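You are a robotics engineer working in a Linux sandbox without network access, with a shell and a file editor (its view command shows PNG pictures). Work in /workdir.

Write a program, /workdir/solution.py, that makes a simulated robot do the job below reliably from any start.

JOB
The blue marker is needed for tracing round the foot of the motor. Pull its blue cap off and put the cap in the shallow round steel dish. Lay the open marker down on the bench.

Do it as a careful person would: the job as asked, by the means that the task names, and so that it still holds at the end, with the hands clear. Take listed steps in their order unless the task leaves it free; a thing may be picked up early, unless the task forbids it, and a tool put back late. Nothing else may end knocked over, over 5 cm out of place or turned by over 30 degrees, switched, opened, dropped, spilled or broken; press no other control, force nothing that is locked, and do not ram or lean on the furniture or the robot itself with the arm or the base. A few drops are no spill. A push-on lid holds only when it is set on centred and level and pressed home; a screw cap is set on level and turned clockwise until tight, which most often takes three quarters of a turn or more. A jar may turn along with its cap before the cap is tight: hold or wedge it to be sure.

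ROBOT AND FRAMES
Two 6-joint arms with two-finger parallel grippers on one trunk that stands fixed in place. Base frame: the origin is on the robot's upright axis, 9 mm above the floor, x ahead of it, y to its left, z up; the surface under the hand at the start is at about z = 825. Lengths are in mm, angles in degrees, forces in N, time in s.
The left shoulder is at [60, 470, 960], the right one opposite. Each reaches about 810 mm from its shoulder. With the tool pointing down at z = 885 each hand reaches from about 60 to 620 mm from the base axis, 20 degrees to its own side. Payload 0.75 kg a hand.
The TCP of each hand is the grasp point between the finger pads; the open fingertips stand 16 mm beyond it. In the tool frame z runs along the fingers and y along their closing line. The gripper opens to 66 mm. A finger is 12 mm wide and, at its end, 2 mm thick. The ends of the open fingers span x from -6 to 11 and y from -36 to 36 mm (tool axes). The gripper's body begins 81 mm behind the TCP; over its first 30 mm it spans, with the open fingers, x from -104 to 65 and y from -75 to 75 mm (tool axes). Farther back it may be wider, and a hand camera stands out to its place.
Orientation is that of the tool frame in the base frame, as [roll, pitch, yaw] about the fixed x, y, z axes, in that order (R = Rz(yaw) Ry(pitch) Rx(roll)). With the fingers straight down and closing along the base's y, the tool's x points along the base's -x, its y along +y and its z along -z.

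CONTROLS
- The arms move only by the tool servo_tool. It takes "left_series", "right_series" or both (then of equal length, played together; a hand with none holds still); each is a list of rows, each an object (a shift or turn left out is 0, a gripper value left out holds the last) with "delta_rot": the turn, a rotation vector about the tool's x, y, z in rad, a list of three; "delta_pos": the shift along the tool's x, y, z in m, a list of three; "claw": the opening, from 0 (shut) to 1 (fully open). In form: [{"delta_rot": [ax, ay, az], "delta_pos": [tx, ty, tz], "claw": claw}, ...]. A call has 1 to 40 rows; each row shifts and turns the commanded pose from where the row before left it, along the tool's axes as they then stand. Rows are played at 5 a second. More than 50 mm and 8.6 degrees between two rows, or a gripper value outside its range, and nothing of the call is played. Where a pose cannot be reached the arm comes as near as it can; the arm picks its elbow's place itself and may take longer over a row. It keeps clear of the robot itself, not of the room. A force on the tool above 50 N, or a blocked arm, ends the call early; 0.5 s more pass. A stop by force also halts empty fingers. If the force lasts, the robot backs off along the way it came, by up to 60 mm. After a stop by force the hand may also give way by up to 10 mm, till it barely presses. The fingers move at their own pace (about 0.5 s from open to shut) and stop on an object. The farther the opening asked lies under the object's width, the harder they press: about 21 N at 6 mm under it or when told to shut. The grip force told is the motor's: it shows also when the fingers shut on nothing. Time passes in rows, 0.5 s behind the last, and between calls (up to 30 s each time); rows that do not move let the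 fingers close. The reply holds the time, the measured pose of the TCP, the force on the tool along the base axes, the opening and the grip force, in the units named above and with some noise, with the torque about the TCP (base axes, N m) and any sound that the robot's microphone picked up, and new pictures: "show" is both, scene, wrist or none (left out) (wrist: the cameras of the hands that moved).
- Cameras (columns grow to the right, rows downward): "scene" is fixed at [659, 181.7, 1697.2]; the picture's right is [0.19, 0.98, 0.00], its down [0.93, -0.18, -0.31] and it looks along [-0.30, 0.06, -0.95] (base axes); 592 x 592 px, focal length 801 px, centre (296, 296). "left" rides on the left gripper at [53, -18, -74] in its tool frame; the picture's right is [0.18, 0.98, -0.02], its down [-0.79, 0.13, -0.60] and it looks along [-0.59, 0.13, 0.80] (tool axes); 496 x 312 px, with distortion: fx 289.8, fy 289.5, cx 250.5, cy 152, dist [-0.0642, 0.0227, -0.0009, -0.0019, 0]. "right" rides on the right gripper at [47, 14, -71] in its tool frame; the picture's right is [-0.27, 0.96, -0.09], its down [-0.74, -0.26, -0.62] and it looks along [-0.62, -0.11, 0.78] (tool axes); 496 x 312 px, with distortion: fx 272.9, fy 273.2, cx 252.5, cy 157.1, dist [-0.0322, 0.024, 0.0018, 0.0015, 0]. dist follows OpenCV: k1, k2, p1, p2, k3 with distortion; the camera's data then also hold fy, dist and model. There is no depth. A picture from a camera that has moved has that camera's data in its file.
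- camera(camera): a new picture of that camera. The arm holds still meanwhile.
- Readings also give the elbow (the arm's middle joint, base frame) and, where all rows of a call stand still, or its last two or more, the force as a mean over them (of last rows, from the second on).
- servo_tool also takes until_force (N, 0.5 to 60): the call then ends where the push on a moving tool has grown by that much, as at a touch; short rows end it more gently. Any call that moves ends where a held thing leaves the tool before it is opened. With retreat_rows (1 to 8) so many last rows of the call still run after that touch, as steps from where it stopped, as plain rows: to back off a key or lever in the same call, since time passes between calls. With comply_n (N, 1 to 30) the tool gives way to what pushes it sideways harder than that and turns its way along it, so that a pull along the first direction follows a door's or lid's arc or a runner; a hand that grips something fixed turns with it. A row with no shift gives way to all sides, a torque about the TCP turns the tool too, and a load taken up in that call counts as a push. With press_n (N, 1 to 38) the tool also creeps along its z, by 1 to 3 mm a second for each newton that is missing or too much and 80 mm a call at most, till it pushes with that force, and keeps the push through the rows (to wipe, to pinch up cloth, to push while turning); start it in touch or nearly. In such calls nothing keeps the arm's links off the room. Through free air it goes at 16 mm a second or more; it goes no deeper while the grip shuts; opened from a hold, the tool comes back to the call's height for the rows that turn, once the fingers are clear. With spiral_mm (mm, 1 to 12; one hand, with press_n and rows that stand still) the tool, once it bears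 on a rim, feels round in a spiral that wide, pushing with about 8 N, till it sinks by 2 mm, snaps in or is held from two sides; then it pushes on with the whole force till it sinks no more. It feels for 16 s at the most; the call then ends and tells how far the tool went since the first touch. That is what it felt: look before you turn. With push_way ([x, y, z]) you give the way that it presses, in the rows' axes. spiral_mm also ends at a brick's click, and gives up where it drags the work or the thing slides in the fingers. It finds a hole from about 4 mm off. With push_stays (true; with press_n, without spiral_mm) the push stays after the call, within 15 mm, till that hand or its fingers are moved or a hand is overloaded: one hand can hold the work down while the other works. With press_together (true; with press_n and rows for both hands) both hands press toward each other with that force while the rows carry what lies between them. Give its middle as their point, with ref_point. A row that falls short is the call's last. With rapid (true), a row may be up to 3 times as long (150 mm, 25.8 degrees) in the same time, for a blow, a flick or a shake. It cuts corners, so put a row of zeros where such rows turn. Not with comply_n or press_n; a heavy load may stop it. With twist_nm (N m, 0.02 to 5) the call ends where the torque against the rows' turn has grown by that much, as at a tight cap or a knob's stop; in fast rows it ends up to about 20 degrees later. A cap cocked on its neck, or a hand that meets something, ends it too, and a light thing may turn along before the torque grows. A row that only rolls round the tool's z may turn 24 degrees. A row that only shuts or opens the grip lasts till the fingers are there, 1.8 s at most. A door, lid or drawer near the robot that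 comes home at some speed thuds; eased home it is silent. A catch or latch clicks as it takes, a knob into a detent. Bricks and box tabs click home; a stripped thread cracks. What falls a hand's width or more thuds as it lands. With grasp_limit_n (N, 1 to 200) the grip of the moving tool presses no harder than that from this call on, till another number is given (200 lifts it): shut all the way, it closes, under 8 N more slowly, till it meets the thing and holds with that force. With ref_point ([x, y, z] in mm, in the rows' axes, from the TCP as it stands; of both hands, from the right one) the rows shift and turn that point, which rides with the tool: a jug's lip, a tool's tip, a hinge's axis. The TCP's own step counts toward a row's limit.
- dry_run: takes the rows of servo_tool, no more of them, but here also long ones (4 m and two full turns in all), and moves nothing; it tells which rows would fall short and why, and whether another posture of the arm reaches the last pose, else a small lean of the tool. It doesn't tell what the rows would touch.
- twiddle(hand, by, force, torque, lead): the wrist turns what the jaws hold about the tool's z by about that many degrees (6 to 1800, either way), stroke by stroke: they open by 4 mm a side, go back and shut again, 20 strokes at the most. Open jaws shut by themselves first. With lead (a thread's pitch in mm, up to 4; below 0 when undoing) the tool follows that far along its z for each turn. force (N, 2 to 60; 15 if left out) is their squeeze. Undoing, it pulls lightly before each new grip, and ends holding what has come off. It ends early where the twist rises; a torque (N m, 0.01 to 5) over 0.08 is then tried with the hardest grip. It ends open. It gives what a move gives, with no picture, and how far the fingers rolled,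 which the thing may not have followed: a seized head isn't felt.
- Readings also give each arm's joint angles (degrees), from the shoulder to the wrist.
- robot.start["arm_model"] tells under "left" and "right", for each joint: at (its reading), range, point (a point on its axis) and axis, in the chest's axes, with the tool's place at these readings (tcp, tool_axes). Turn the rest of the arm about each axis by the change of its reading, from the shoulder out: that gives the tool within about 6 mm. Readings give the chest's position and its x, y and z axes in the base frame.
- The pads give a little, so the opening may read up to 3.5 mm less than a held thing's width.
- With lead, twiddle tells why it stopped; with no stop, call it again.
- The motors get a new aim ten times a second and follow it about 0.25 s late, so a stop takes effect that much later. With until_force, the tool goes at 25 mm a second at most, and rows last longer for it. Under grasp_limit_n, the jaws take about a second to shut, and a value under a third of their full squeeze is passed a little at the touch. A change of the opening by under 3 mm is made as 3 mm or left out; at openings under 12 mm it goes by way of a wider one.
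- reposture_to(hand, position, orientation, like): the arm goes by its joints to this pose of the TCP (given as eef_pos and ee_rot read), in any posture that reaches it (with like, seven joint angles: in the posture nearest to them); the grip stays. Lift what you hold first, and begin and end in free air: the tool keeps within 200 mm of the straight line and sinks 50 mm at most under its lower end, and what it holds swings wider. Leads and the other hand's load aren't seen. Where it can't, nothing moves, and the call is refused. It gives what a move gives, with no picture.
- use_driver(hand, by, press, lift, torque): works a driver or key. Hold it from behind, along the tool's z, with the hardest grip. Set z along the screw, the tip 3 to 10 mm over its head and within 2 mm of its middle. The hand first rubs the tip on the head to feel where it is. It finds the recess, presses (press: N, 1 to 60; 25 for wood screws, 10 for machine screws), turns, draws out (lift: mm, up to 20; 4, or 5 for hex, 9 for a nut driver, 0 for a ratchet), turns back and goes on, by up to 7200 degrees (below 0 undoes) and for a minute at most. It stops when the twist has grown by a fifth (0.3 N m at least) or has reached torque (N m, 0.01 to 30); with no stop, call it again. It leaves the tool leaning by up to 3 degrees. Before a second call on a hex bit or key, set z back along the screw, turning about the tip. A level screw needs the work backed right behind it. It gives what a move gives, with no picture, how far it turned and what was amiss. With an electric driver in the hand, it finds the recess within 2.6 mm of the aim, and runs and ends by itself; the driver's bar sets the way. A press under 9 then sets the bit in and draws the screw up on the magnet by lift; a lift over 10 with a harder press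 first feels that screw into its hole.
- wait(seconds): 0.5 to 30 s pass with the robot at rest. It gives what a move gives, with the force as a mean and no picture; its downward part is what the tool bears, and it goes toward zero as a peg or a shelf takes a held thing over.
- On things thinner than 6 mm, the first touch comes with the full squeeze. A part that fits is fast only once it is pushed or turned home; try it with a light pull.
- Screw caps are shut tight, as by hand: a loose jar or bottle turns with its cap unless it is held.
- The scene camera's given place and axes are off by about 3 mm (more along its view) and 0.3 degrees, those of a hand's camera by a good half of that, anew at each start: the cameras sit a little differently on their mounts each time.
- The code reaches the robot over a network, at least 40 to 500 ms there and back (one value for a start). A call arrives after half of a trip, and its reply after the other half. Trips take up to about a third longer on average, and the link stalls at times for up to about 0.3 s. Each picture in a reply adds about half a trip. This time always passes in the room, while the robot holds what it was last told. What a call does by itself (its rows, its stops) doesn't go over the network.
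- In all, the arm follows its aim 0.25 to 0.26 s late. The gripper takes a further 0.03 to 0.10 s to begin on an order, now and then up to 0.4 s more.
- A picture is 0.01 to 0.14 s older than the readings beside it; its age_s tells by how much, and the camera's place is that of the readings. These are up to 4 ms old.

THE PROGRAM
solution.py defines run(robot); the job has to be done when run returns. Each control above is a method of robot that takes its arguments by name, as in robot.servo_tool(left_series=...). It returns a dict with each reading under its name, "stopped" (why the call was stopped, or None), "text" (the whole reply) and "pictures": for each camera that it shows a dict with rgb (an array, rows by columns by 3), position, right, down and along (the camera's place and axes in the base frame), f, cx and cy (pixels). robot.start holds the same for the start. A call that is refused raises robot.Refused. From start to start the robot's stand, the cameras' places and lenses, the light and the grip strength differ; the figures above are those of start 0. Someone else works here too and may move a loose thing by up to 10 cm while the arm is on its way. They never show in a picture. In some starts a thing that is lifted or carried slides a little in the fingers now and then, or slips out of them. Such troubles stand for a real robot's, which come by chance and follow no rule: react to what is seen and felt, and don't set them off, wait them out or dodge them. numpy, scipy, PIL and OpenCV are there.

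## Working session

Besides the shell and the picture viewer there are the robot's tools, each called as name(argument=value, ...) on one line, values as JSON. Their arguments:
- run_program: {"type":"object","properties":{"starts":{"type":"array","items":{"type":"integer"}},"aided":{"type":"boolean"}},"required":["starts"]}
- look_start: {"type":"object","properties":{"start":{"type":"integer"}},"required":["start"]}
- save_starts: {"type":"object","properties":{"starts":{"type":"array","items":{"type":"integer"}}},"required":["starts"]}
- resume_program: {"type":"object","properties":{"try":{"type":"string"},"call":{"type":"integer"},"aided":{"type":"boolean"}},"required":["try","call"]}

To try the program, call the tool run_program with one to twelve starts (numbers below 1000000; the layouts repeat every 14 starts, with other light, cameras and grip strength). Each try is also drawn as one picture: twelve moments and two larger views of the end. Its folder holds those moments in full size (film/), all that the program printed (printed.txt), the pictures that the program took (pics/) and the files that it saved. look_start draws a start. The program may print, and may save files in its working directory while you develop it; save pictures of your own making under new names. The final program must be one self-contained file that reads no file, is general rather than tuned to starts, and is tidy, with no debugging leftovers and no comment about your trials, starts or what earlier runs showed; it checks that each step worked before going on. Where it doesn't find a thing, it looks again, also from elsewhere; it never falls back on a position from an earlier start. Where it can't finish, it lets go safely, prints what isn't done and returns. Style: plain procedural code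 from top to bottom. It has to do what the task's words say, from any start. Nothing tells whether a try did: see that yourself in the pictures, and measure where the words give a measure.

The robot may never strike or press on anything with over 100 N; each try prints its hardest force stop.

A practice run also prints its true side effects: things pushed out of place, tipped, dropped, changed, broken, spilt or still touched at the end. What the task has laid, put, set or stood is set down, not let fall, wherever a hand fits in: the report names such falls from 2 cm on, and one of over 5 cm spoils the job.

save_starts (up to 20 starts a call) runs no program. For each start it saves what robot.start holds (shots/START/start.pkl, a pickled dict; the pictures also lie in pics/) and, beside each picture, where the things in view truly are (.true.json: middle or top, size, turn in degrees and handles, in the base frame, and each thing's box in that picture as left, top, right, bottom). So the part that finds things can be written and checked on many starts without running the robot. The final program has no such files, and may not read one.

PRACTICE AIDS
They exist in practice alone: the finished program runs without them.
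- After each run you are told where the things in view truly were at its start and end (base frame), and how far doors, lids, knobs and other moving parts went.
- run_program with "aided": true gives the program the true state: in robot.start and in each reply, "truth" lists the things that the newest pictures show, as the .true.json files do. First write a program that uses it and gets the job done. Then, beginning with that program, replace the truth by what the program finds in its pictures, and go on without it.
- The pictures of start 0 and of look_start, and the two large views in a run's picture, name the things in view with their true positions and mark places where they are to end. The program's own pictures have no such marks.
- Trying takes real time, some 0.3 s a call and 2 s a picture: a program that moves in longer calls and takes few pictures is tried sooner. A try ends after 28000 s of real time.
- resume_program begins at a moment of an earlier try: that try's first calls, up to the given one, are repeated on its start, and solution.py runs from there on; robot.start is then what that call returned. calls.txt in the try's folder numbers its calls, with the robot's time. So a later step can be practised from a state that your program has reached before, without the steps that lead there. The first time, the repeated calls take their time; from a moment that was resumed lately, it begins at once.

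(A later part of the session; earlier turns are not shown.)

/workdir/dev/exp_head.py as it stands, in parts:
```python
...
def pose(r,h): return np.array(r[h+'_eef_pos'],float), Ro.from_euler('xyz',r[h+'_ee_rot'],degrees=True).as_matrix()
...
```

```bash
cd /workdir; cat > dev/p1_geom.py <<'EOF'
"""Uncap the blue marker, put the cap in the steel dish, lay the marker on the bench.

Lengths are in mm and angles in degrees. A pose is (position, 3x3 axes). A "rod" is the
marker or a part of it: a dict with its kind, the place of the marker's rear end, the unit
axis from there toward the cap, and the length of the whole capped marker.
"""
import itertools

import cv2
import numpy as np
from scipy.optimize import least_squares
from scipy.spatial.transform import Rotation

SIDE = {"left": 1, "right": -1}
OTHER = {"left": "right", "right": "left"}
UP = np.array([0.0, 0.0, 1.0])

# The arm: link lengths, the bend of the upper arm, and the joint ranges that are used.
UPPER_ARM, FOREARM, HAND, BEND = 305.85, 300.0, 200.0, 11.227
JOINT_MIN = np.array([-150.0, -80.0, 20.0, -165.0, 8.0, -168.0])
JOINT_MAX = np.array([150.0, 69.0, 165.0, 165.0, 122.0, 168.0])
FULL_OPENING = 66.0

# Outlines as (place along the axis, radius), in parts of the capped marker's length.
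OUTLINE = {
    "marker": np.array([[0.0, 0.059], [0.01, 0.064], [0.72, 0.066], [0.99, 0.060], [1.0, 0.054]]),
    "barrel": np.array([[0.0, 0.059], [0.01, 0.064], [0.70, 0.064], [0.93, 0.012]]),
    "cap": np.array([[0.706, 0.067], [0.99, 0.060], [1.0, 0.054]]),
}
USUAL_LENGTH = 130.0


# ---------------------------------------------------------------- geometry

def unit(v):
    return v / np.linalg.norm(v, axis=-1, keepdims=True)


def turn(axes, angles):
    return Rotation.from_euler(axes, angles, degrees=True).as_matrix()


def heading(v):
    return np.degrees(np.arctan2(v[1], v[0]))


def axes_along(v):
    """Axes with x along v and y level."""
    return turn("ZY", [heading(v), -np.degrees(np.arctan2(v[2], np.hypot(v[0], v[1])))])


def shoulder(hand):
    return np.array([60.0, 470.0 * SIDE[hand], 960.0])


def pose_of_joints(hand, q):
    forearm = turn("ZY", [q[0], q[1] + q[2]])
    tool = forearm @ turn("ZYZ", q[3:])
    elbow = shoulder(hand) + UPPER_ARM * turn("ZY", [q[0], q[1] + BEND])[:, 2]
    return elbow + FOREARM * forearm[:, 2] + HAND * tool[:, 2], tool


def joints_of_pose(hand, pose):
    """Joint angles for a pose; the arm is left stretched where the pose is too far."""
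    wrist = pose[0] - HAND * pose[1][:, 2] - shoulder(hand)
    cosine = (wrist @ wrist - UPPER_ARM ** 2 - FOREARM ** 2) / (2 * UPPER_ARM * FOREARM)
    fold = np.arccos(np.clip(cosine, -1, 1))
    upper = (np.arctan2(np.hypot(wrist[0], wrist[1]), wrist[2])
             - np.arctan2(FOREARM * np.sin(fold), UPPER_ARM + FOREARM * np.cos(fold)))
    q = [heading(wrist), np.degrees(upper) - BEND, np.degrees(fold) + BEND]
    m = turn("ZY", [q[0], q[1] + q[2]]).T @ pose[1]
    return np.r_[q, np.degrees([np.arctan2(m[1, 2], m[0, 2]), np.arccos(np.clip(m[2, 2], -1, 1)),
                                np.arctan2(m[2, 1], -m[2, 0])])]


def point_on(rod, part):
    return rod["rear"] + part * rod["length"] * rod["axis"]


def middle_part(kind):
    return OUTLINE[kind][[0, -1], 0].mean()


def middle(rod):
    return point_on(rod, middle_part(rod["kind"]))


def make_rod(kind, centre, axis, length):
    return {"kind": kind, "rear": centre - middle_part(kind) * length * axis, "axis": axis, "length": length}


def rod_in_tool(rod, pose):
    return dict(rod, rear=(rod["rear"] - pose[0]) @ pose[1], axis=rod["axis"] @ pose[1])


def rod_in_base(rod, pose):
    return dict(rod, rear=pose[0] + pose[1] @ rod["rear"], axis=pose[1] @ rod["axis"])


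def rod_surface(rod):
    across = axes_along(rod["axis"])[:, 1:]
    angles = np.linspace(0, 2 * np.pi, 28, endpoint=False)
    ring = np.c_[np.cos(angles), np.sin(angles)] @ across.T * rod["length"]
    return np.vstack([point_on(rod, part) + radius * ring for part, radius in OUTLINE[rod["kind"]]])


EOF
cat > dev/p2_see.py <<'EOF'
# ---------------------------------------------------------------- pictures

def lens(picture):
    matrix = np.array([[picture["f"], 0, picture["cx"] - 0.5],
                       [0, picture.get("fy", picture["f"]), picture["cy"] - 0.5], [0, 0, 1.0]])
    axes = np.array([picture["right"], picture["down"], picture["along"]], float)
    return matrix, np.array(picture.get("dist", np.zeros(5)), float), axes


def project(picture, points):
    matrix, (k1, k2, p1, p2, _), axes = lens(picture)
    local = (np.reshape(points, (-1, 3)) - picture["position"]) @ axes.T
    x, y = (local[:, :2] / np.maximum(local[:, 2:], 3.0)).T
    r = np.minimum(x * x + y * y, 1.5)
    scale = 1 + k1 * r + k2 * r * r + 2 * p1 * y + 2 * p2 * x
    return np.c_[x * scale + p2 * r, y * scale + p1 * r] * matrix[[0, 1], [0, 1]] + matrix[:2, 2]


def on_level(picture, pixels, height):
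    """Where the rays through these pixels meet a level plane."""
    matrix, dist, axes = lens(picture)
    flat = cv2.undistortPoints(np.array(pixels, float).reshape(-1, 1, 2), matrix, dist).reshape(-1, 2)
    rays = np.c_[flat, np.ones(len(flat))] @ axes
    return picture["position"] + rays * (height - picture["position"][2]) / np.minimum(rays[:, 2:], -0.05)


def sample(image, pixels):
    grid = np.asarray(pixels, np.float32)
    return cv2.remap(image, grid[..., 0], grid[..., 1], cv2.INTER_LINEAR, borderMode=cv2.BORDER_REPLICATE)


def outside_by(pixels, corners):
    """How far pixels lie outside the convex hull of the corners; negative inside."""
    hull = corners[cv2.convexHull(corners.astype(np.float32), returnPoints=False).ravel()]
    edges = np.roll(hull, -1, axis=0) - hull
    normals = unit(np.c_[edges[:, 1], -edges[:, 0]] + 1e-12)
    return (pixels @ normals.T - (hull * normals).sum(axis=1)).max(axis=1)


def blue_blobs(picture):
    """The strongly blue patches, largest first, each as (outline pixels, area)."""
    rgb = cv2.GaussianBlur(picture["rgb"].astype(np.float32), (0, 0), 0.7)
    red, green, blue = cv2.split(cv2.resize(rgb, None, fx=2, fy=2, interpolation=cv2.INTER_LINEAR))
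    excess = blue - 0.3 * red - 0.7 * green
    strong = (excess > 30) & (excess > 0.5 * blue)
    reach = cv2.getStructuringElement(cv2.MORPH_ELLIPSE, (11, 11))
    count, labels, stats, _ = cv2.connectedComponentsWithStats(cv2.dilate(strong.astype(np.uint8), reach))
    blobs = []
    for label in 1 + np.argsort(-stats[1:, cv2.CC_STAT_AREA])[:8]:
        near = labels == label
        level = np.percentile(excess[near & strong], 70)
        mask = (near & (excess > 0.4 * level) & (excess > 0.3 * blue)).astype(np.uint8)
        contours = cv2.findContours(mask, cv2.RETR_EXTERNAL, cv2.CHAIN_APPROX_NONE)[0]
        if mask.sum() > 100:
            blobs.append((np.vstack(contours)[:, 0] / 2.0 - 0.25, mask.sum() / 4.0))
    return blobs


def free_edge(picture, outline, covers):
    """The pixels of an outline that belong to the thing's own edge."""
    width = min(cv2.minAreaRect(outline.astype(np.float32))[1])
    keep = outside_by(outline, outline) > -max(1.0, 0.1 * width)
    keep &= (outline > 2).all(axis=1) & (outline < np.array(picture["rgb"].shape[1::-1]) - 3).all(axis=1)
    for cover in covers:
        keep &= outside_by(outline, project(picture, cover)) > 0
    edge = outline[keep]
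    return edge[::len(edge) // 250 + 1]


def fit_rod(picture, edge, guess, shift, swing, dip):
    """Fit a rod's silhouette to edge pixels, given how far the guess may be off.

    Returns the rod and the share of the edge that it explains.
    """
    start, axes = middle(guess), axes_along(guess["axis"])
    spread = np.r_[np.broadcast_to(shift, 3), swing, dip]
    grain = max(0.7, 0.3 * picture["f"] / np.linalg.norm(start - picture["position"]))

    def moved(v):
        v = v * spread
        return make_rod(guess["kind"], start + axes @ v[:3], axes @ turn("ZY", v[3:])[:, 0], guess["length"])

    def misfit(v):
        return outside_by(edge, project(picture, rod_surface(moved(v)))) / grain

    def residuals(v, softness):
        error = misfit(v)
        return np.r_[0.4 * softness * np.sign(error) * np.sqrt(np.log1p((error / softness) ** 2)), v]

    v = np.zeros(5)
    for softness in (30.0, 4.0, 1.0):
        v = least_squares(residuals, v, args=(softness,), max_nfev=25, ftol=1e-4).x
    return moved(v), np.mean(np.abs(misfit(v)) < 2)


def lettering_bias(picture, rod):
    """Positive where the white print lies on the rear half of the rod, as it should."""
    sideways = unit(np.cross(rod["axis"], middle(rod) - picture["position"])) * rod["length"]
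    parts = np.linspace(0.2, 0.38, 24)
    pale = picture["rgb"][..., 1].astype(np.float32)
    means = []
    for stretch in (parts, 1 - parts):
        points = [point_on(rod, part) + off * sideways for part in stretch for off in np.linspace(-0.045, 0.045, 9)]
        means.append(sample(pale, project(picture, points)[None]).mean())
    return (means[0] - means[1]) / (means[0] + means[1] + 1)


def lying_rods(picture, kind, height, covers=()):
    """Blue things of this kind's shape, best first, placed as if their axes lay at this height."""
    found = []
    span = np.ptp(OUTLINE[kind][:, 0])
    for outline, area in blue_blobs(picture):
        edge = free_edge(picture, outline, covers)
        points = on_level(picture, outline, height)
        centre = points.mean(axis=0)
        axis = np.linalg.svd(points - centre, full_matrices=False)[2][0]
        along = (points - centre) @ axis
        length = np.ptp(along) / span
        if len(edge) < 20 or not 0.55 < length / USUAL_LENGTH < 1.9:
            continue
        centre += axis * (along.min() + along.max()) / 2
        dip = 3.0 if covers else 0.3
        fits = [fit_rod(picture, edge, make_rod(kind, centre, way * axis, length), 60, 20, dip) for way in (1, -1)]
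        rod, share = max(fits, key=lambda fit: lettering_bias(picture, fit[0]) if kind == "marker" else fit[1])
        filled = area / cv2.contourArea(cv2.convexHull(project(picture, rod_surface(rod)).astype(np.float32)))
        if share > 0.6 and filled > 0.4:
            scale = (height - picture["position"][2]) / (middle(rod) - picture["position"])[2]
            found.append((share * area, rescaled(picture, rod, scale), share, filled))
    return [dict(rod, dbg=(a, b)) for _, rod, a, b in sorted(found, key=lambda item: -item[0])]


def rescaled(picture, rod, scale):
    """The rod that looks the same in the picture at another size and distance."""
    eye = picture["position"]
    return dict(rod, rear=eye + (rod["rear"] - eye) * scale, length=rod["length"] * scale)


def find_dish(picture, height):
    """The dish as (middle of the rim, radius), taking the rim to be at this height, or None."""
    step, corner = 2.0, np.array([150.0, -800.0])
    grid = np.stack(np.meshgrid(np.arange(400), np.arange(800)), axis=-1) * step + corner
    pixels = project(picture, np.dstack([grid, np.full(grid.shape[:2], height)])).reshape(grid.shape)
    plan = sample(cv2.GaussianBlur(picture["rgb"], (0, 0), 0.6), pixels).min(axis=2)
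    circles = cv2.HoughCircles(cv2.GaussianBlur(plan, (0, 0), 1.0), cv2.HOUGH_GRADIENT, 1, 6,
                               param1=80, param2=14, minRadius=25, maxRadius=52)
    if circles is None:
        return None
    plan = plan.astype(np.float32)
    angles = np.linspace(0, 2 * np.pi, 60, endpoint=False)
    spokes = np.c_[np.cos(angles), np.sin(angles)]
    radii = np.arange(22.0, 56.0, 0.5)
    best, dish = 0.0, None
    for circle, nudge in itertools.product(circles[0][:12], itertools.product(range(-5, 6), repeat=2)):
        centre = circle[:2] + nudge
        rings = sample(plan, centre + radii[:, None, None] * spokes)
        contrast = np.clip((rings[:-5] - rings[5:]) / (rings[:-5] + rings[5:] + 20), -0.3, 0.3).mean(axis=1)
        inner = np.median(sample(plan, centre + np.arange(4, 22, 3)[:, None, None] * spokes))
        around = np.median(rings[5:], axis=1)
        score = contrast * np.clip((inner - around) / (inner + around + 20) / 0.25, 0, 1)
        k = score.argmax()
        if score[k] > best:
            best, dish = score[k], (np.r_[centre * step + corner, height], (radii[k] + 1.25) * step)
    return dish + (best,)


EOF
cat > dev/t_scene.py <<'EOF'
exec(open('/workdir/dev/p1_geom.py').read()+open('/workdir/dev/p2_see.py').read())
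import pickle,json,time,sys,glob
np.set_printoptions(precision=1,suppress=True,linewidth=200)
for s in map(int,sys.argv[1:]):
    d=pickle.load(open(f'/workdir/shots/{s}/start.pkl','rb'));sc=d['pictures']['scene']
    T={t['name']:t for t in json.load(open(f'/workdir/shots/{s}/pics/000_scene.true.json'))['things']}
    M=T['blue marker'];D=T['steel parts dish'];a=turn('z',M['yaw']-90)[:,0];L=M['size'][2]*1.074
    t=time.time();rs=lying_rods(sc,'marker',M['centre'][2]);t1=time.time();di=find_dish(sc,D['foot_top_z'][1]);t2=time.time()
    r=rs[0]
    print(s,len(rs),middle(r)-M['centre']-a*.035*L,'%.1f L%.3f bias%.2f'%(heading(r['axis'])-heading(a),r['length']/L,lettering_bias(sc,r)),'%.2f %.2f'%r.get('dbg',(0,0)),'| dish',(di[0]-D['centre'])[:2],'%.1f %.2f'%(di[1]-D['size'][0]/2,di[-1]),'t %.2f %.2f'%(t1-t,t2-t1))
EOF
python3 dev/t_scene.py $(seq 0 19)
```

```text
0 1 [5.3 0.  0. ] -0.6 L0.997 bias0.18 0.99 0.65 | dish [6. 2.] 0.5 0.26 t 0.09 0.25
1 1 [-0.5 -4.5  0. ] 0.0 L0.994 bias0.26 0.99 0.70 | dish [-2. -4.] 0.5 0.23 t 0.06 0.25
2 1 [3.  0.9 0. ] -0.7 L0.991 bias0.37 0.99 0.73 | dish [2. 2.] 0.5 0.21 t 0.06 0.26
3 1 [-0.1 -0.9 -0. ] 0.4 L0.994 bias0.19 1.00 0.54 | dish [-1. -2.] 0.5 0.21 t 0.07 0.24
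4 1 [-1.6  0.6  0. ] 0.0 L0.997 bias0.21 0.95 0.69 | dish [-1.  1.] 0.5 0.21 t 0.06 0.24
5 1 [ 1.2  0.5 -0. ] -0.9 L0.999 bias0.20 0.90 0.64 | dish [ 0. -1.] 1.0 0.20 t 0.07 0.26
6 1 [-2.9 -2.6  0. ] 0.1 L0.995 bias0.22 0.99 0.65 | dish [-4. -4.] -0.5 0.23 t 0.06 0.24
7 1 [ 2.6  1.6 -0. ] -0.1 L0.993 bias0.30 0.97 0.69 | dish [3. 2.] 0.0 0.27 t 0.06 0.25
8 1 [-0.5  1.2  0. ] 0.3 L0.982 bias0.27 0.99 0.67 | dish [-2.  0.] 0.0 0.19 t 0.06 0.25Traceback (most recent call last):
  File "/workdir/dev/t_scene.py", line 9, in <module>
    r=rs[0]
      ~~^^^
IndexError: list index out of range
```

```bash
cd /workdir; python3 dev/t_scene.py $(seq 10 19); python3 - <<'EOF'
exec(open('/workdir/dev/p1_geom.py').read()+open('/workdir/dev/p2_see.py').read())
import pickle
np.set_printoptions(precision=1,suppress=True,linewidth=200)
sc=pickle.load(open(f'/workdir/shots/9/start.pkl','rb'))['pictures']['scene']
for o,a in blue_blobs(sc): print(o.min(0),o.max(0),a)
rgb=cv2.GaussianBlur(sc['rgb'].astype(np.float32),(0,0),.7)
e=rgb[...,2]-.3*rgb[...,0]-.7*rgb[...,1]
print(np.c_[e[360:420:4,186:208].astype(int),(100*e/rgb[...,2])[360:420:4,188:206].astype(int)])
EOF
```

```text
10 1 [-3.8  1.6  0. ] 0.0 L0.995 bias0.28 0.95 0.70 | dish [-4.  1.] 1.0 0.22 t 0.10 0.24
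[193.8 391.2] [204.8 415.8] 170.0
[187.8 361.2] [195.2 375.8] 85.0
[[  -9   -7   -4    0    3    7    9    6    0   -5   -7   -8   -8   -9  -13  -23  -37  -48  -46  -33  -20  -12   -7   -1    5   11   13    9    0   -9  -14  -15  -14  -16  -25  -50  -86 -128 -133
  -100]
 [   2   28   63   93  108  116  116   99   63   25    1   -6   -7  -10  -22  -55 -110 -152 -165 -153 -122  -78   55   64   61   60   60   63   54   29    2  -11  -14  -20  -65 -251 -272 -399 -455
  -378]
 [  -5    8   38   76  103  111  109  103   85   52   18    0   -7   -7   -9  -17  -41  -83 -128 -156 -165 -158   38   61   65   62   59   62   63   50   25   -1  -14  -16  -19  -46 -182 -293 -337
  -437]
 [  -8   -5   10   40   72   89   87   79   69   53   33   11   -1   -6   -6   -6   -8  -16  -36  -72 -115 -147   13   34   60   65   50   43   45   43   38   20   -3  -13  -13  -14  -19  -42 -141
  -291]
 [  -7   -8   -4   11   37   59   56   30   23   32   33   22    8   -1   -5   -6   -6   -6   -7  -10  -20  -43   -7   15   34   49   32   14   11   17   22   25   16   -2  -13  -14  -14  -15  -16
   -23]
 [  -9   -9   -8   -2   14   38   52   40   23   25   30   30   20    5   -3   -7   -8   -8   -7   -6   -6   -8  -15   -3   19   36   45   21    9   11   14   23   26   10   -8  -16  -19  -19  -17
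   -15]
 [  -8   -8   -7   -5    1   18   42   56   47   26   19   23   28   19    3   -5   -7   -8   -7   -6   -7   -8  -14  -10    2   24   37   44   23   10    8   11   25   24    5  -10  -15  -16  -14
   -12]
 [  -7   -7   -8   -8   -6    0   16   39   44   22   16   20   30   29   16    2   -4   -6   -6   -7   -7   -7  -14  -15  -12   -1   20   34   33   10    7    9   16   26   21    4   -8  -11  -11
   -12]
 [  -7   -7   -7   -7   -7   -6    1   21   46   59   48   31   23   26   33   19    2   -5   -6   -7   -7   -7  -12  -14  -14  -11    2   25   40   49   27   14   10   14   29   24    4   -8  -11
   -11]
 [ -10   -9   -7   -7   -7   -7   -5    4   28   62   85   85   74   84   85   62   29    5   -4   -7   -8   -8  -14  -14  -14  -13   -9    6   29   47   64   52   35   50   66   57   34    8   -8
   -14]
 [ -10  -10   -9   -8   -8   -8   -8   -4    9   40   78  101  106  103  103   94   66   30    3   -6   -7   -8  -16  -16  -15  -15  -14   -8   12   39   61   66   57   50   58   65   59   34    5
   -10]
 [  -8   -8   -7   -7   -7   -7   -7   -7   -2   14   47   81  101  107  107  105   92   63   27    3   -6   -8  -13  -13  -13  -14  -15  -14   -4   20   47   64   64   59   61   66   67   60   36
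     5]
 [  -9   -9   -9  -10  -10  -10   -9   -9   -8   -4   12   45   80   99  103  102   99   84   52   19    0   -5  -16  -16  -16  -16  -15  -15  -14   -7   16   45   62   62   56   51   60   65   56
    31]
 [ -10   -9   -9   -8   -8   -8   -7   -7   -7   -6   -2   14   44   77   97  104  104   98   77   43   13    0  -15  -14  -14  -14  -13  -12  -13  -11   -3   20   48   63   63   59   59   65   66
    59]
 [ -11  -11  -10  -10  -10  -10   -9   -8   -8   -9   -9   -7    0   13   28   34   31   23   12    1   -6   -8  -17  -16  -16  -16  -14  -14  -14  -15  -15  -12    0   18   33   39   36   29   19
     2]]Traceback (most recent call last):
  File "/workdir/dev/t_scene.py", line 9, in <module>
    r=rs[0]
      ~~^^^
IndexError: list index out of range
```

save_starts(starts=[20,21,22,23,24,25,26,27,31,32,37,45,46,51,59,60,65,79,93,107])

```text
shots/20: start.pkl, pics/000_scene.true.json, pics/000_right.true.json, pics/000_left.true.json
shots/21: start.pkl, pics/000_scene.true.json, pics/000_right.true.json, pics/000_left.true.json
shots/22: start.pkl, pics/000_scene.true.json, pics/000_right.true.json, pics/000_left.true.json
shots/23: start.pkl, pics/000_scene.true.json, pics/000_right.true.json, pics/000_left.true.json
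shots/24: start.pkl, pics/000_scene.true.json, pics/000_right.true.json, pics/000_left.true.json
shots/25: start.pkl, pics/000_scene.true.json, pics/000_right.true.json, pics/000_left.true.json
shots/26: start.pkl, pics/000_scene.true.json, pics/000_right.true.json, pics/000_left.true.json
shots/27: start.pkl, pics/000_scene.true.json, pics/000_right.true.json, pics/000_left.true.json
shots/31: start.pkl, pics/000_scene.true.json, pics/000_right.true.json, pics/000_left.true.json
shots/32: start.pkl, pics/000_scene.true.json, pics/000_right.true.json, pics/000_left.true.json
shots/37: start.pkl, pics/000_scene.true.json, pics/000_right.true.json, pics/000_left.true.json
shots/45: start.pkl, pics/000_scene.true.json, pics/000_right.true.json, pics/000_left.true.json
shots/46: start.pkl, pics/000_scene.true.json, pics/000_right.true.json, pics/000_left.true.json
shots/51: start.pkl, pics/000_scene.true.json, pics/000_right.true.json, pics/000_left.true.json
shots/59: start.pkl, pics/000_scene.true.json, pics/000_right.true.json, pics/000_left.true.json
shots/60: start.pkl, pics/000_scene.true.json, pics/000_right.true.json, pics/000_left.true.json
shots/65: start.pkl, pics/000_scene.true.json, pics/000_right.true.json, pics/000_left.true.json
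shots/79: start.pkl, pics/000_scene.true.json, pics/000_right.true.json, pics/000_left.true.json
shots/93: start.pkl, pics/000_scene.true.json, pics/000_right.true.json, pics/000_left.true.json
shots/107: start.pkl, pics/000_scene.true.json, pics/000_right.true.json, pics/000_left.true.json
```

```bash
cd /workdir; python3 - <<'EOF'
exec(open('/workdir/dev/p1_geom.py').read()+open('/workdir/dev/p2_see.py').read())
import pickle,glob,json
np.set_printoptions(precision=2,suppress=True,linewidth=200)
tiles=[]
for s in sorted(int(f.split('/')[-1]) for f in glob.glob('shots/*')):
    d=pickle.load(open(f'/workdir/shots/{s}/start.pkl','rb'));sc=d['pictures']['scene']
    T={t['name']:t for t in json.load(open(f'/workdir/shots/{s}/pics/000_scene.true.json'))['things']}
    M=T['blue marker'];a=turn('z',M['yaw']-90)[:,0];L=M['size'][2]*1.07
    rod=make_rod('marker',M['centre']+a*.035*L,a,L)
    rgb=cv2.GaussianBlur(sc['rgb'].astype(np.float32),(0,0),.7)
    e=rgb[...,2]-.3*rgb[...,0]-.7*rgb[...,1];q=e/(rgb[...,2]+10)
    m=np.zeros(e.shape,np.uint8);cv2.fillConvexPoly(m,cv2.convexHull(project(sc,rod_surface(rod)).astype(np.int32)),1)
    o=cv2.dilate(m,np.ones((25,25)))==0
    if s in (11,7,2) or np.percentile(q[m>0],70)<0.55 or np.percentile(q[o],99.95)>0.25: print(s,'in e %.0f q %.2f'%(np.percentile(e[m>0],70),np.percentile(q[m>0],70)),'out e %.0f q %.2f'%(np.percentile(e[o],99.95),np.percentile(q[o],99.95)),[int(b[1]) for b in blue_blobs(sc)])
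    if s>=18: 
        t=cv2.resize(sc['rgb'],(240,240),interpolation=cv2.INTER_AREA);cv2.putText(t,str(s),(3,14),0,.5,(255,255,0));tiles.append(t)
tiles+=[tiles[0]*0]*2
cv2.imwrite('view/a.png',np.vstack([np.hstack(tiles[i:i+8]) for i in(0,8,16)])[...,::-1])
EOF
```

```text
1 in e 121 q 0.51 out e 12 q 0.08 [1570]
2 in e 117 q 0.58 out e 23 q 0.12 [1442]
3 in e 85 q 0.47 out e 3 q 0.02 [290]
6 in e 94 q 0.53 out e 7 q 0.05 [1465]
7 in e 118 q 0.56 out e 19 q 0.13 [1377]
8 in e 125 q 0.51 out e 1 q 0.00 [1256]
9 in e 83 q 0.54 out e 7 q 0.07 [170, 85]
10 in e 87 q 0.54 out e 4 q 0.03 [1521]
11 in e 89 q 0.41 out e -0 q -0.00 [929, 546]
12 in e 57 q 0.29 out e 10 q 0.07 [1235]
17 in e 88 q 0.50 out e 14 q 0.10 [367]
21 in e 67 q 0.41 out e 6 q 0.07 [653]
22 in e 73 q 0.53 out e 1 q 0.01 [1208]
23 in e 81 q 0.54 out e 15 q 0.08 [232, 113]
25 in e 76 q 0.45 out e 6 q 0.05 [1582]
31 in e 101 q 0.55 out e 21 q 0.14 [607]
32 in e 76 q 0.44 out e 2 q 0.02 [191, 94]
37 in e 54 q 0.39 out e -4 q -0.10 [176, 78]
45 in e 72 q 0.44 out e 20 q 0.13 [200, 96]
46 in e 88 q 0.46 out e 8 q 0.08 [684]
59 in e 71 q 0.40 out e 3 q 0.03 [911]
65 in e 80 q 0.54 out e 20 q 0.13 [142, 78]
79 in e 89 q 0.51 out e 13 q 0.09 [493, 249]
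93 in e 83 q 0.55 out e 28 q 0.19 [198, 94]
```

View /workdir/view/a.png

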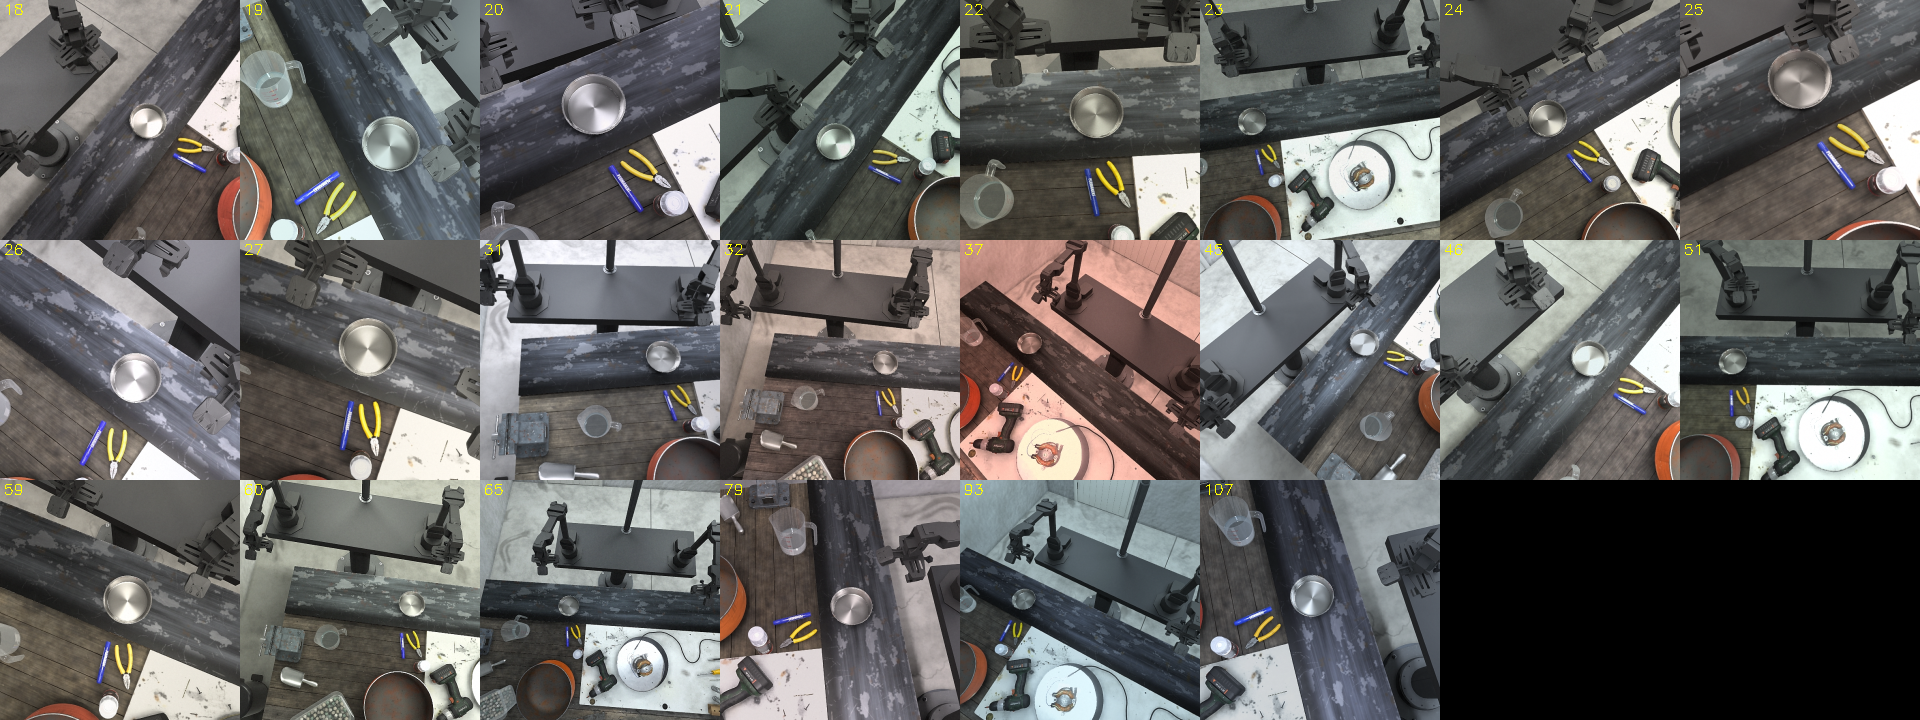

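```bash
cd /workdir; python3 - <<'EOF'
s=open('dev/p2_see.py').read()
i=s.index('def blue_blobs');j=s.index('def free_edge')
s=s[:i]+'''def balanced(picture):
    """The picture, smoothed a little and with its colour cast taken out."""
    rgb = cv2.GaussianBlur(picture["rgb"].astype(np.float32), (0, 0), 0.7)
    some = rgb[::4, ::4].reshape(-1, 3)
    greyish = some[(some.min(axis=1) > np.maximum(12, 0.5 * some.max(axis=1))) & (some.max(axis=1) < 250)]
    if len(greyish) < 200:
        return rgb
    return rgb / np.median(greyish / greyish.mean(axis=1, keepdims=True), axis=0)


def blue_blobs(picture):
    """The strongly blue patches, largest first, each as (outline pixels, area)."""
    red, green, blue = cv2.split(cv2.resize(balanced(picture), None, fx=2, fy=2))
    excess = blue - 0.3 * red - 0.7 * green
    strong = excess > np.maximum(25, 0.3 * (blue + 10))
    reach = cv2.getStructuringElement(cv2.MORPH_ELLIPSE, (11, 11))
    _, labels, stats, _ = cv2.connectedComponentsWithStats(cv2.dilate(strong.astype(np.uint8), reach))
    blobs = []
    for label in 1 + np.argsort(-stats[1:, cv2.CC_STAT_AREA])[:8]:
        near = labels == label
        level = np.percentile(excess[near & strong], 70)
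        mask = (near & (excess > 0.45 * level) & (excess > 0.2 * blue)).astype(np.uint8)
        if level > 35 and mask.sum() > 100:
            contours = cv2.findContours(mask, cv2.RETR_EXTERNAL, cv2.CHAIN_APPROX_NONE)[0]
            blobs.append((np.vstack(contours)[:, 0] / 2.0 - 0.25, mask.sum() / 4.0))
    return blobs


'''+s[j:]
s=s.replace('''    for outline, area in blue_blobs(picture):
        edge''','''    blobs = blue_blobs(picture)[:4]
    for group in itertools.chain(*(itertools.combinations(blobs, n) for n in (1, 2, 3))):
        outline, area = np.vstack([blob[0] for blob in group]), sum(blob[1] for blob in group)
        edge''')
s=s.replace('plan = sample(cv2.GaussianBlur(picture["rgb"], (0, 0), 0.6), pixels).min(axis=2)','plan = sample(balanced(picture), pixels).min(axis=2).clip(0, 255).astype(np.uint8)')
open('dev/p2_see.py','w').write(s)
EOF
python3 dev/t_scene.py $(ls shots | sort -n)
```

```text
0 1 [ 5.  0. -0.] -0.6 L0.993 bias0.17 0.95 0.68 | dish [6. 2.] 0.5 0.26 t 0.10 0.27
1 1 [-0.9 -4.8  0. ] 0.3 L0.986 bias0.25 0.93 0.76 | dish [-2. -4.] 0.5 0.22 t 0.08 0.26
2 2 [3.  0.9 0. ] -0.8 L0.984 bias0.37 0.97 0.74 | dish [2. 2.] 0.5 0.20 t 0.12 0.25
3 1 [-0.1 -0.8 -0. ] 0.2 L1.004 bias0.19 1.00 0.83 | dish [-1. -2.] 0.5 0.22 t 0.06 0.26
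4 1 [-1.6  0.7  0. ] -0.1 L0.993 bias0.22 0.98 0.69 | dish [-3.  1.] 1.5 0.21 t 0.07 0.25
5 1 [1.2 0.6 0. ] -0.9 L0.999 bias0.20 0.86 0.68 | dish [ 0. -1.] 1.0 0.22 t 0.08 0.26
6 1 [-3.1 -1.8  0. ] -0.5 L0.997 bias0.24 0.87 0.71 | dish [-4. -4.] 0.5 0.23 t 0.07 0.25
7 1 [2.6 1.7 0. ] -0.2 L0.989 bias0.30 0.91 0.70 | dish [3. 2.] 0.0 0.27 t 0.06 0.26
8 1 [-0.7  0.9  0. ] 0.6 L0.984 bias0.27 0.99 0.76 | dish [-2.  0.] 0.0 0.20 t 0.06 0.26
9 1 [-5.1 -5.9  0. ] -0.5 L0.992 bias0.36 1.00 0.76 | dish [-6. -6.] 1.0 0.25 t 0.06 0.26
10 1 [-4.2  2.2  0. ] -0.5 L0.991 bias0.29 0.87 0.74 | dish [-4.  1.] 1.0 0.22 t 0.08 0.26
11 1 [-4.1 -6.8 -0. ] 0.2 L0.972 bias0.20 0.92 0.76 | dish [-2. -5.] 1.0 0.16 t 0.12 0.26
12 1 [ 2.8 -6.2  0. ] -0.1 L0.998 bias0.21 0.95 0.73 | dish [ 4. -6.] 0.5 0.24 t 0.07 0.26
13 1 [0.7 1.  0. ] 0.3 L0.993 bias0.25 0.96 0.72 | dish [1. 1.] 0.0 0.26 t 0.07 0.24
14 1 [-0.5  3.4  0. ] -0.6 L0.992 bias0.23 0.89 0.75 | dish [0. 4.] 0.5 0.24 t 0.07 0.25
15 1 [1.8 0.9 0. ] -0.2 L0.990 bias0.27 0.88 0.75 | dish [2. 2.] 0.5 0.23 t 0.06 0.25
16 1 [-3.7 -1.1  0. ] -0.8 L0.983 bias0.36 0.91 0.74 | dish [-4. -2.] 0.5 0.23 t 0.07 0.24
17 1 [ 4.  -1.5  0. ] 0.1 L0.998 bias0.21 1.00 0.81 | dish [ 5. -2.] 0.5 0.23 t 0.06 0.25
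18 1 [-3.6  2.   0. ] -0.1 L0.993 bias0.29 1.00 0.75 | dish [-1. -9.] -11.5 0.22 t 0.06 0.25
19 1 [-5.4  0.3  0. ] -0.4 L0.997 bias0.20 0.99 0.72 | dish [-6. -1.] 1.0 0.27 t 0.06 0.26
20 1 [-5.4 -1.2  0. ] -0.6 L0.996 bias0.27 0.82 0.72 | dish [-8. -2.] 0.5 0.28 t 0.08 0.25
21 1 [ 4.  -3.9  0. ] 0.0 L0.998 bias0.24 1.00 0.76 | dish [ 3. -4.] 1.0 0.28 t 0.06 0.25
22 1 [-5.3  0.8 -0. ] -0.0 L0.982 bias0.32 0.95 0.75 | dish [-4. -1.] 0.0 0.23 t 0.08 0.25
23 1 [ 0.3 -0.9  0. ] -0.4 L0.995 bias0.41 1.00 0.73 | dish [-2. -2.] 2.0 0.27 t 0.06 0.26
24 1 [-5.1 -1.7 -0. ] -0.7 L0.986 bias0.30 1.00 0.76 | dish [-4. -1.] 1.0 0.23 t 0.07 0.28
25 1 [-6.1  6.7  0. ] -0.0 L0.995 bias0.22 0.94 0.73 | dish [-4.  7.] 1.0 0.25 t 0.07 0.25
26 2 [-0.4 -1.1  0. ] -0.0 L0.989 bias0.26 1.00 0.73 | dish [ 2. -2.] 0.5 0.22 t 0.12 0.27
27 1 [-4.2 -1.8  0. ] -0.5 L0.994 bias0.24 0.97 0.72 | dish [-3. -1.] 1.0 0.23 t 0.07 0.26
31 1 [-2.4 -2.9 -0. ] 0.3 L0.991 bias0.33 1.00 0.78 | dish [-3. -4.] 1.5 0.26 t 0.06 0.25
32 1 [-0.9 -1.6 -0. ] -0.4 L0.997 bias0.28 1.00 0.83 | dish [-1. -1.] 1.5 0.22 t 0.06 0.26
37 1 [-2.   4.1 -0. ] 0.0 L0.985 bias0.37 1.00 0.69 | dish [0. 4.] 1.0 0.29 t 0.06 0.27
45 1 [7.8 9.3 0. ] 0.1 L1.004 bias0.22 1.00 0.77 | dish [5. 8.] 1.5 0.21 t 0.06 0.25
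46 1 [-3.8  5.   0. ] 0.1 L0.992 bias0.21 1.00 0.73 | dish [-1. -9.] -10.5 0.20 t 0.06 0.25
51 1 [-6.6  2.7  0. ] -0.2 L0.987 bias0.42 1.00 0.74 | dish [-8.  2.] 1.0 0.27 t 0.07 0.25
59 1 [-4.7  8.7 -0. ] -0.4 L0.986 bias0.26 0.97 0.72 | dish [-5.  9.] 0.5 0.25 t 0.08 0.25
60 1 [ 0.7 -1.  -0. ] -0.3 L0.985 bias0.34 1.00 0.80 | dish [ 1. -1.] 0.5 0.21 t 0.06 0.26
65 1 [1.9 6.2 0. ] -0.2 L0.998 bias0.37 1.00 0.83 | dish [2. 6.] 1.0 0.25 t 0.06 0.26
79 1 [-2.6 -6.7  0. ] -0.2 L0.977 bias0.29 0.97 0.73 | dish [-2. -6.] 1.0 0.30 t 0.07 0.25
93 1 [-5.3 -6.9 -0. ] -0.2 L0.989 bias0.37 1.00 0.69 | dish [-6. -6.] 1.0 0.28 t 0.06 0.25
107 1 [-2.7  1.3  0. ] -0.2 L0.990 bias0.29 0.98 0.68 | dish [-4.  0.] 1.0 0.29 t 0.07 0.25
```

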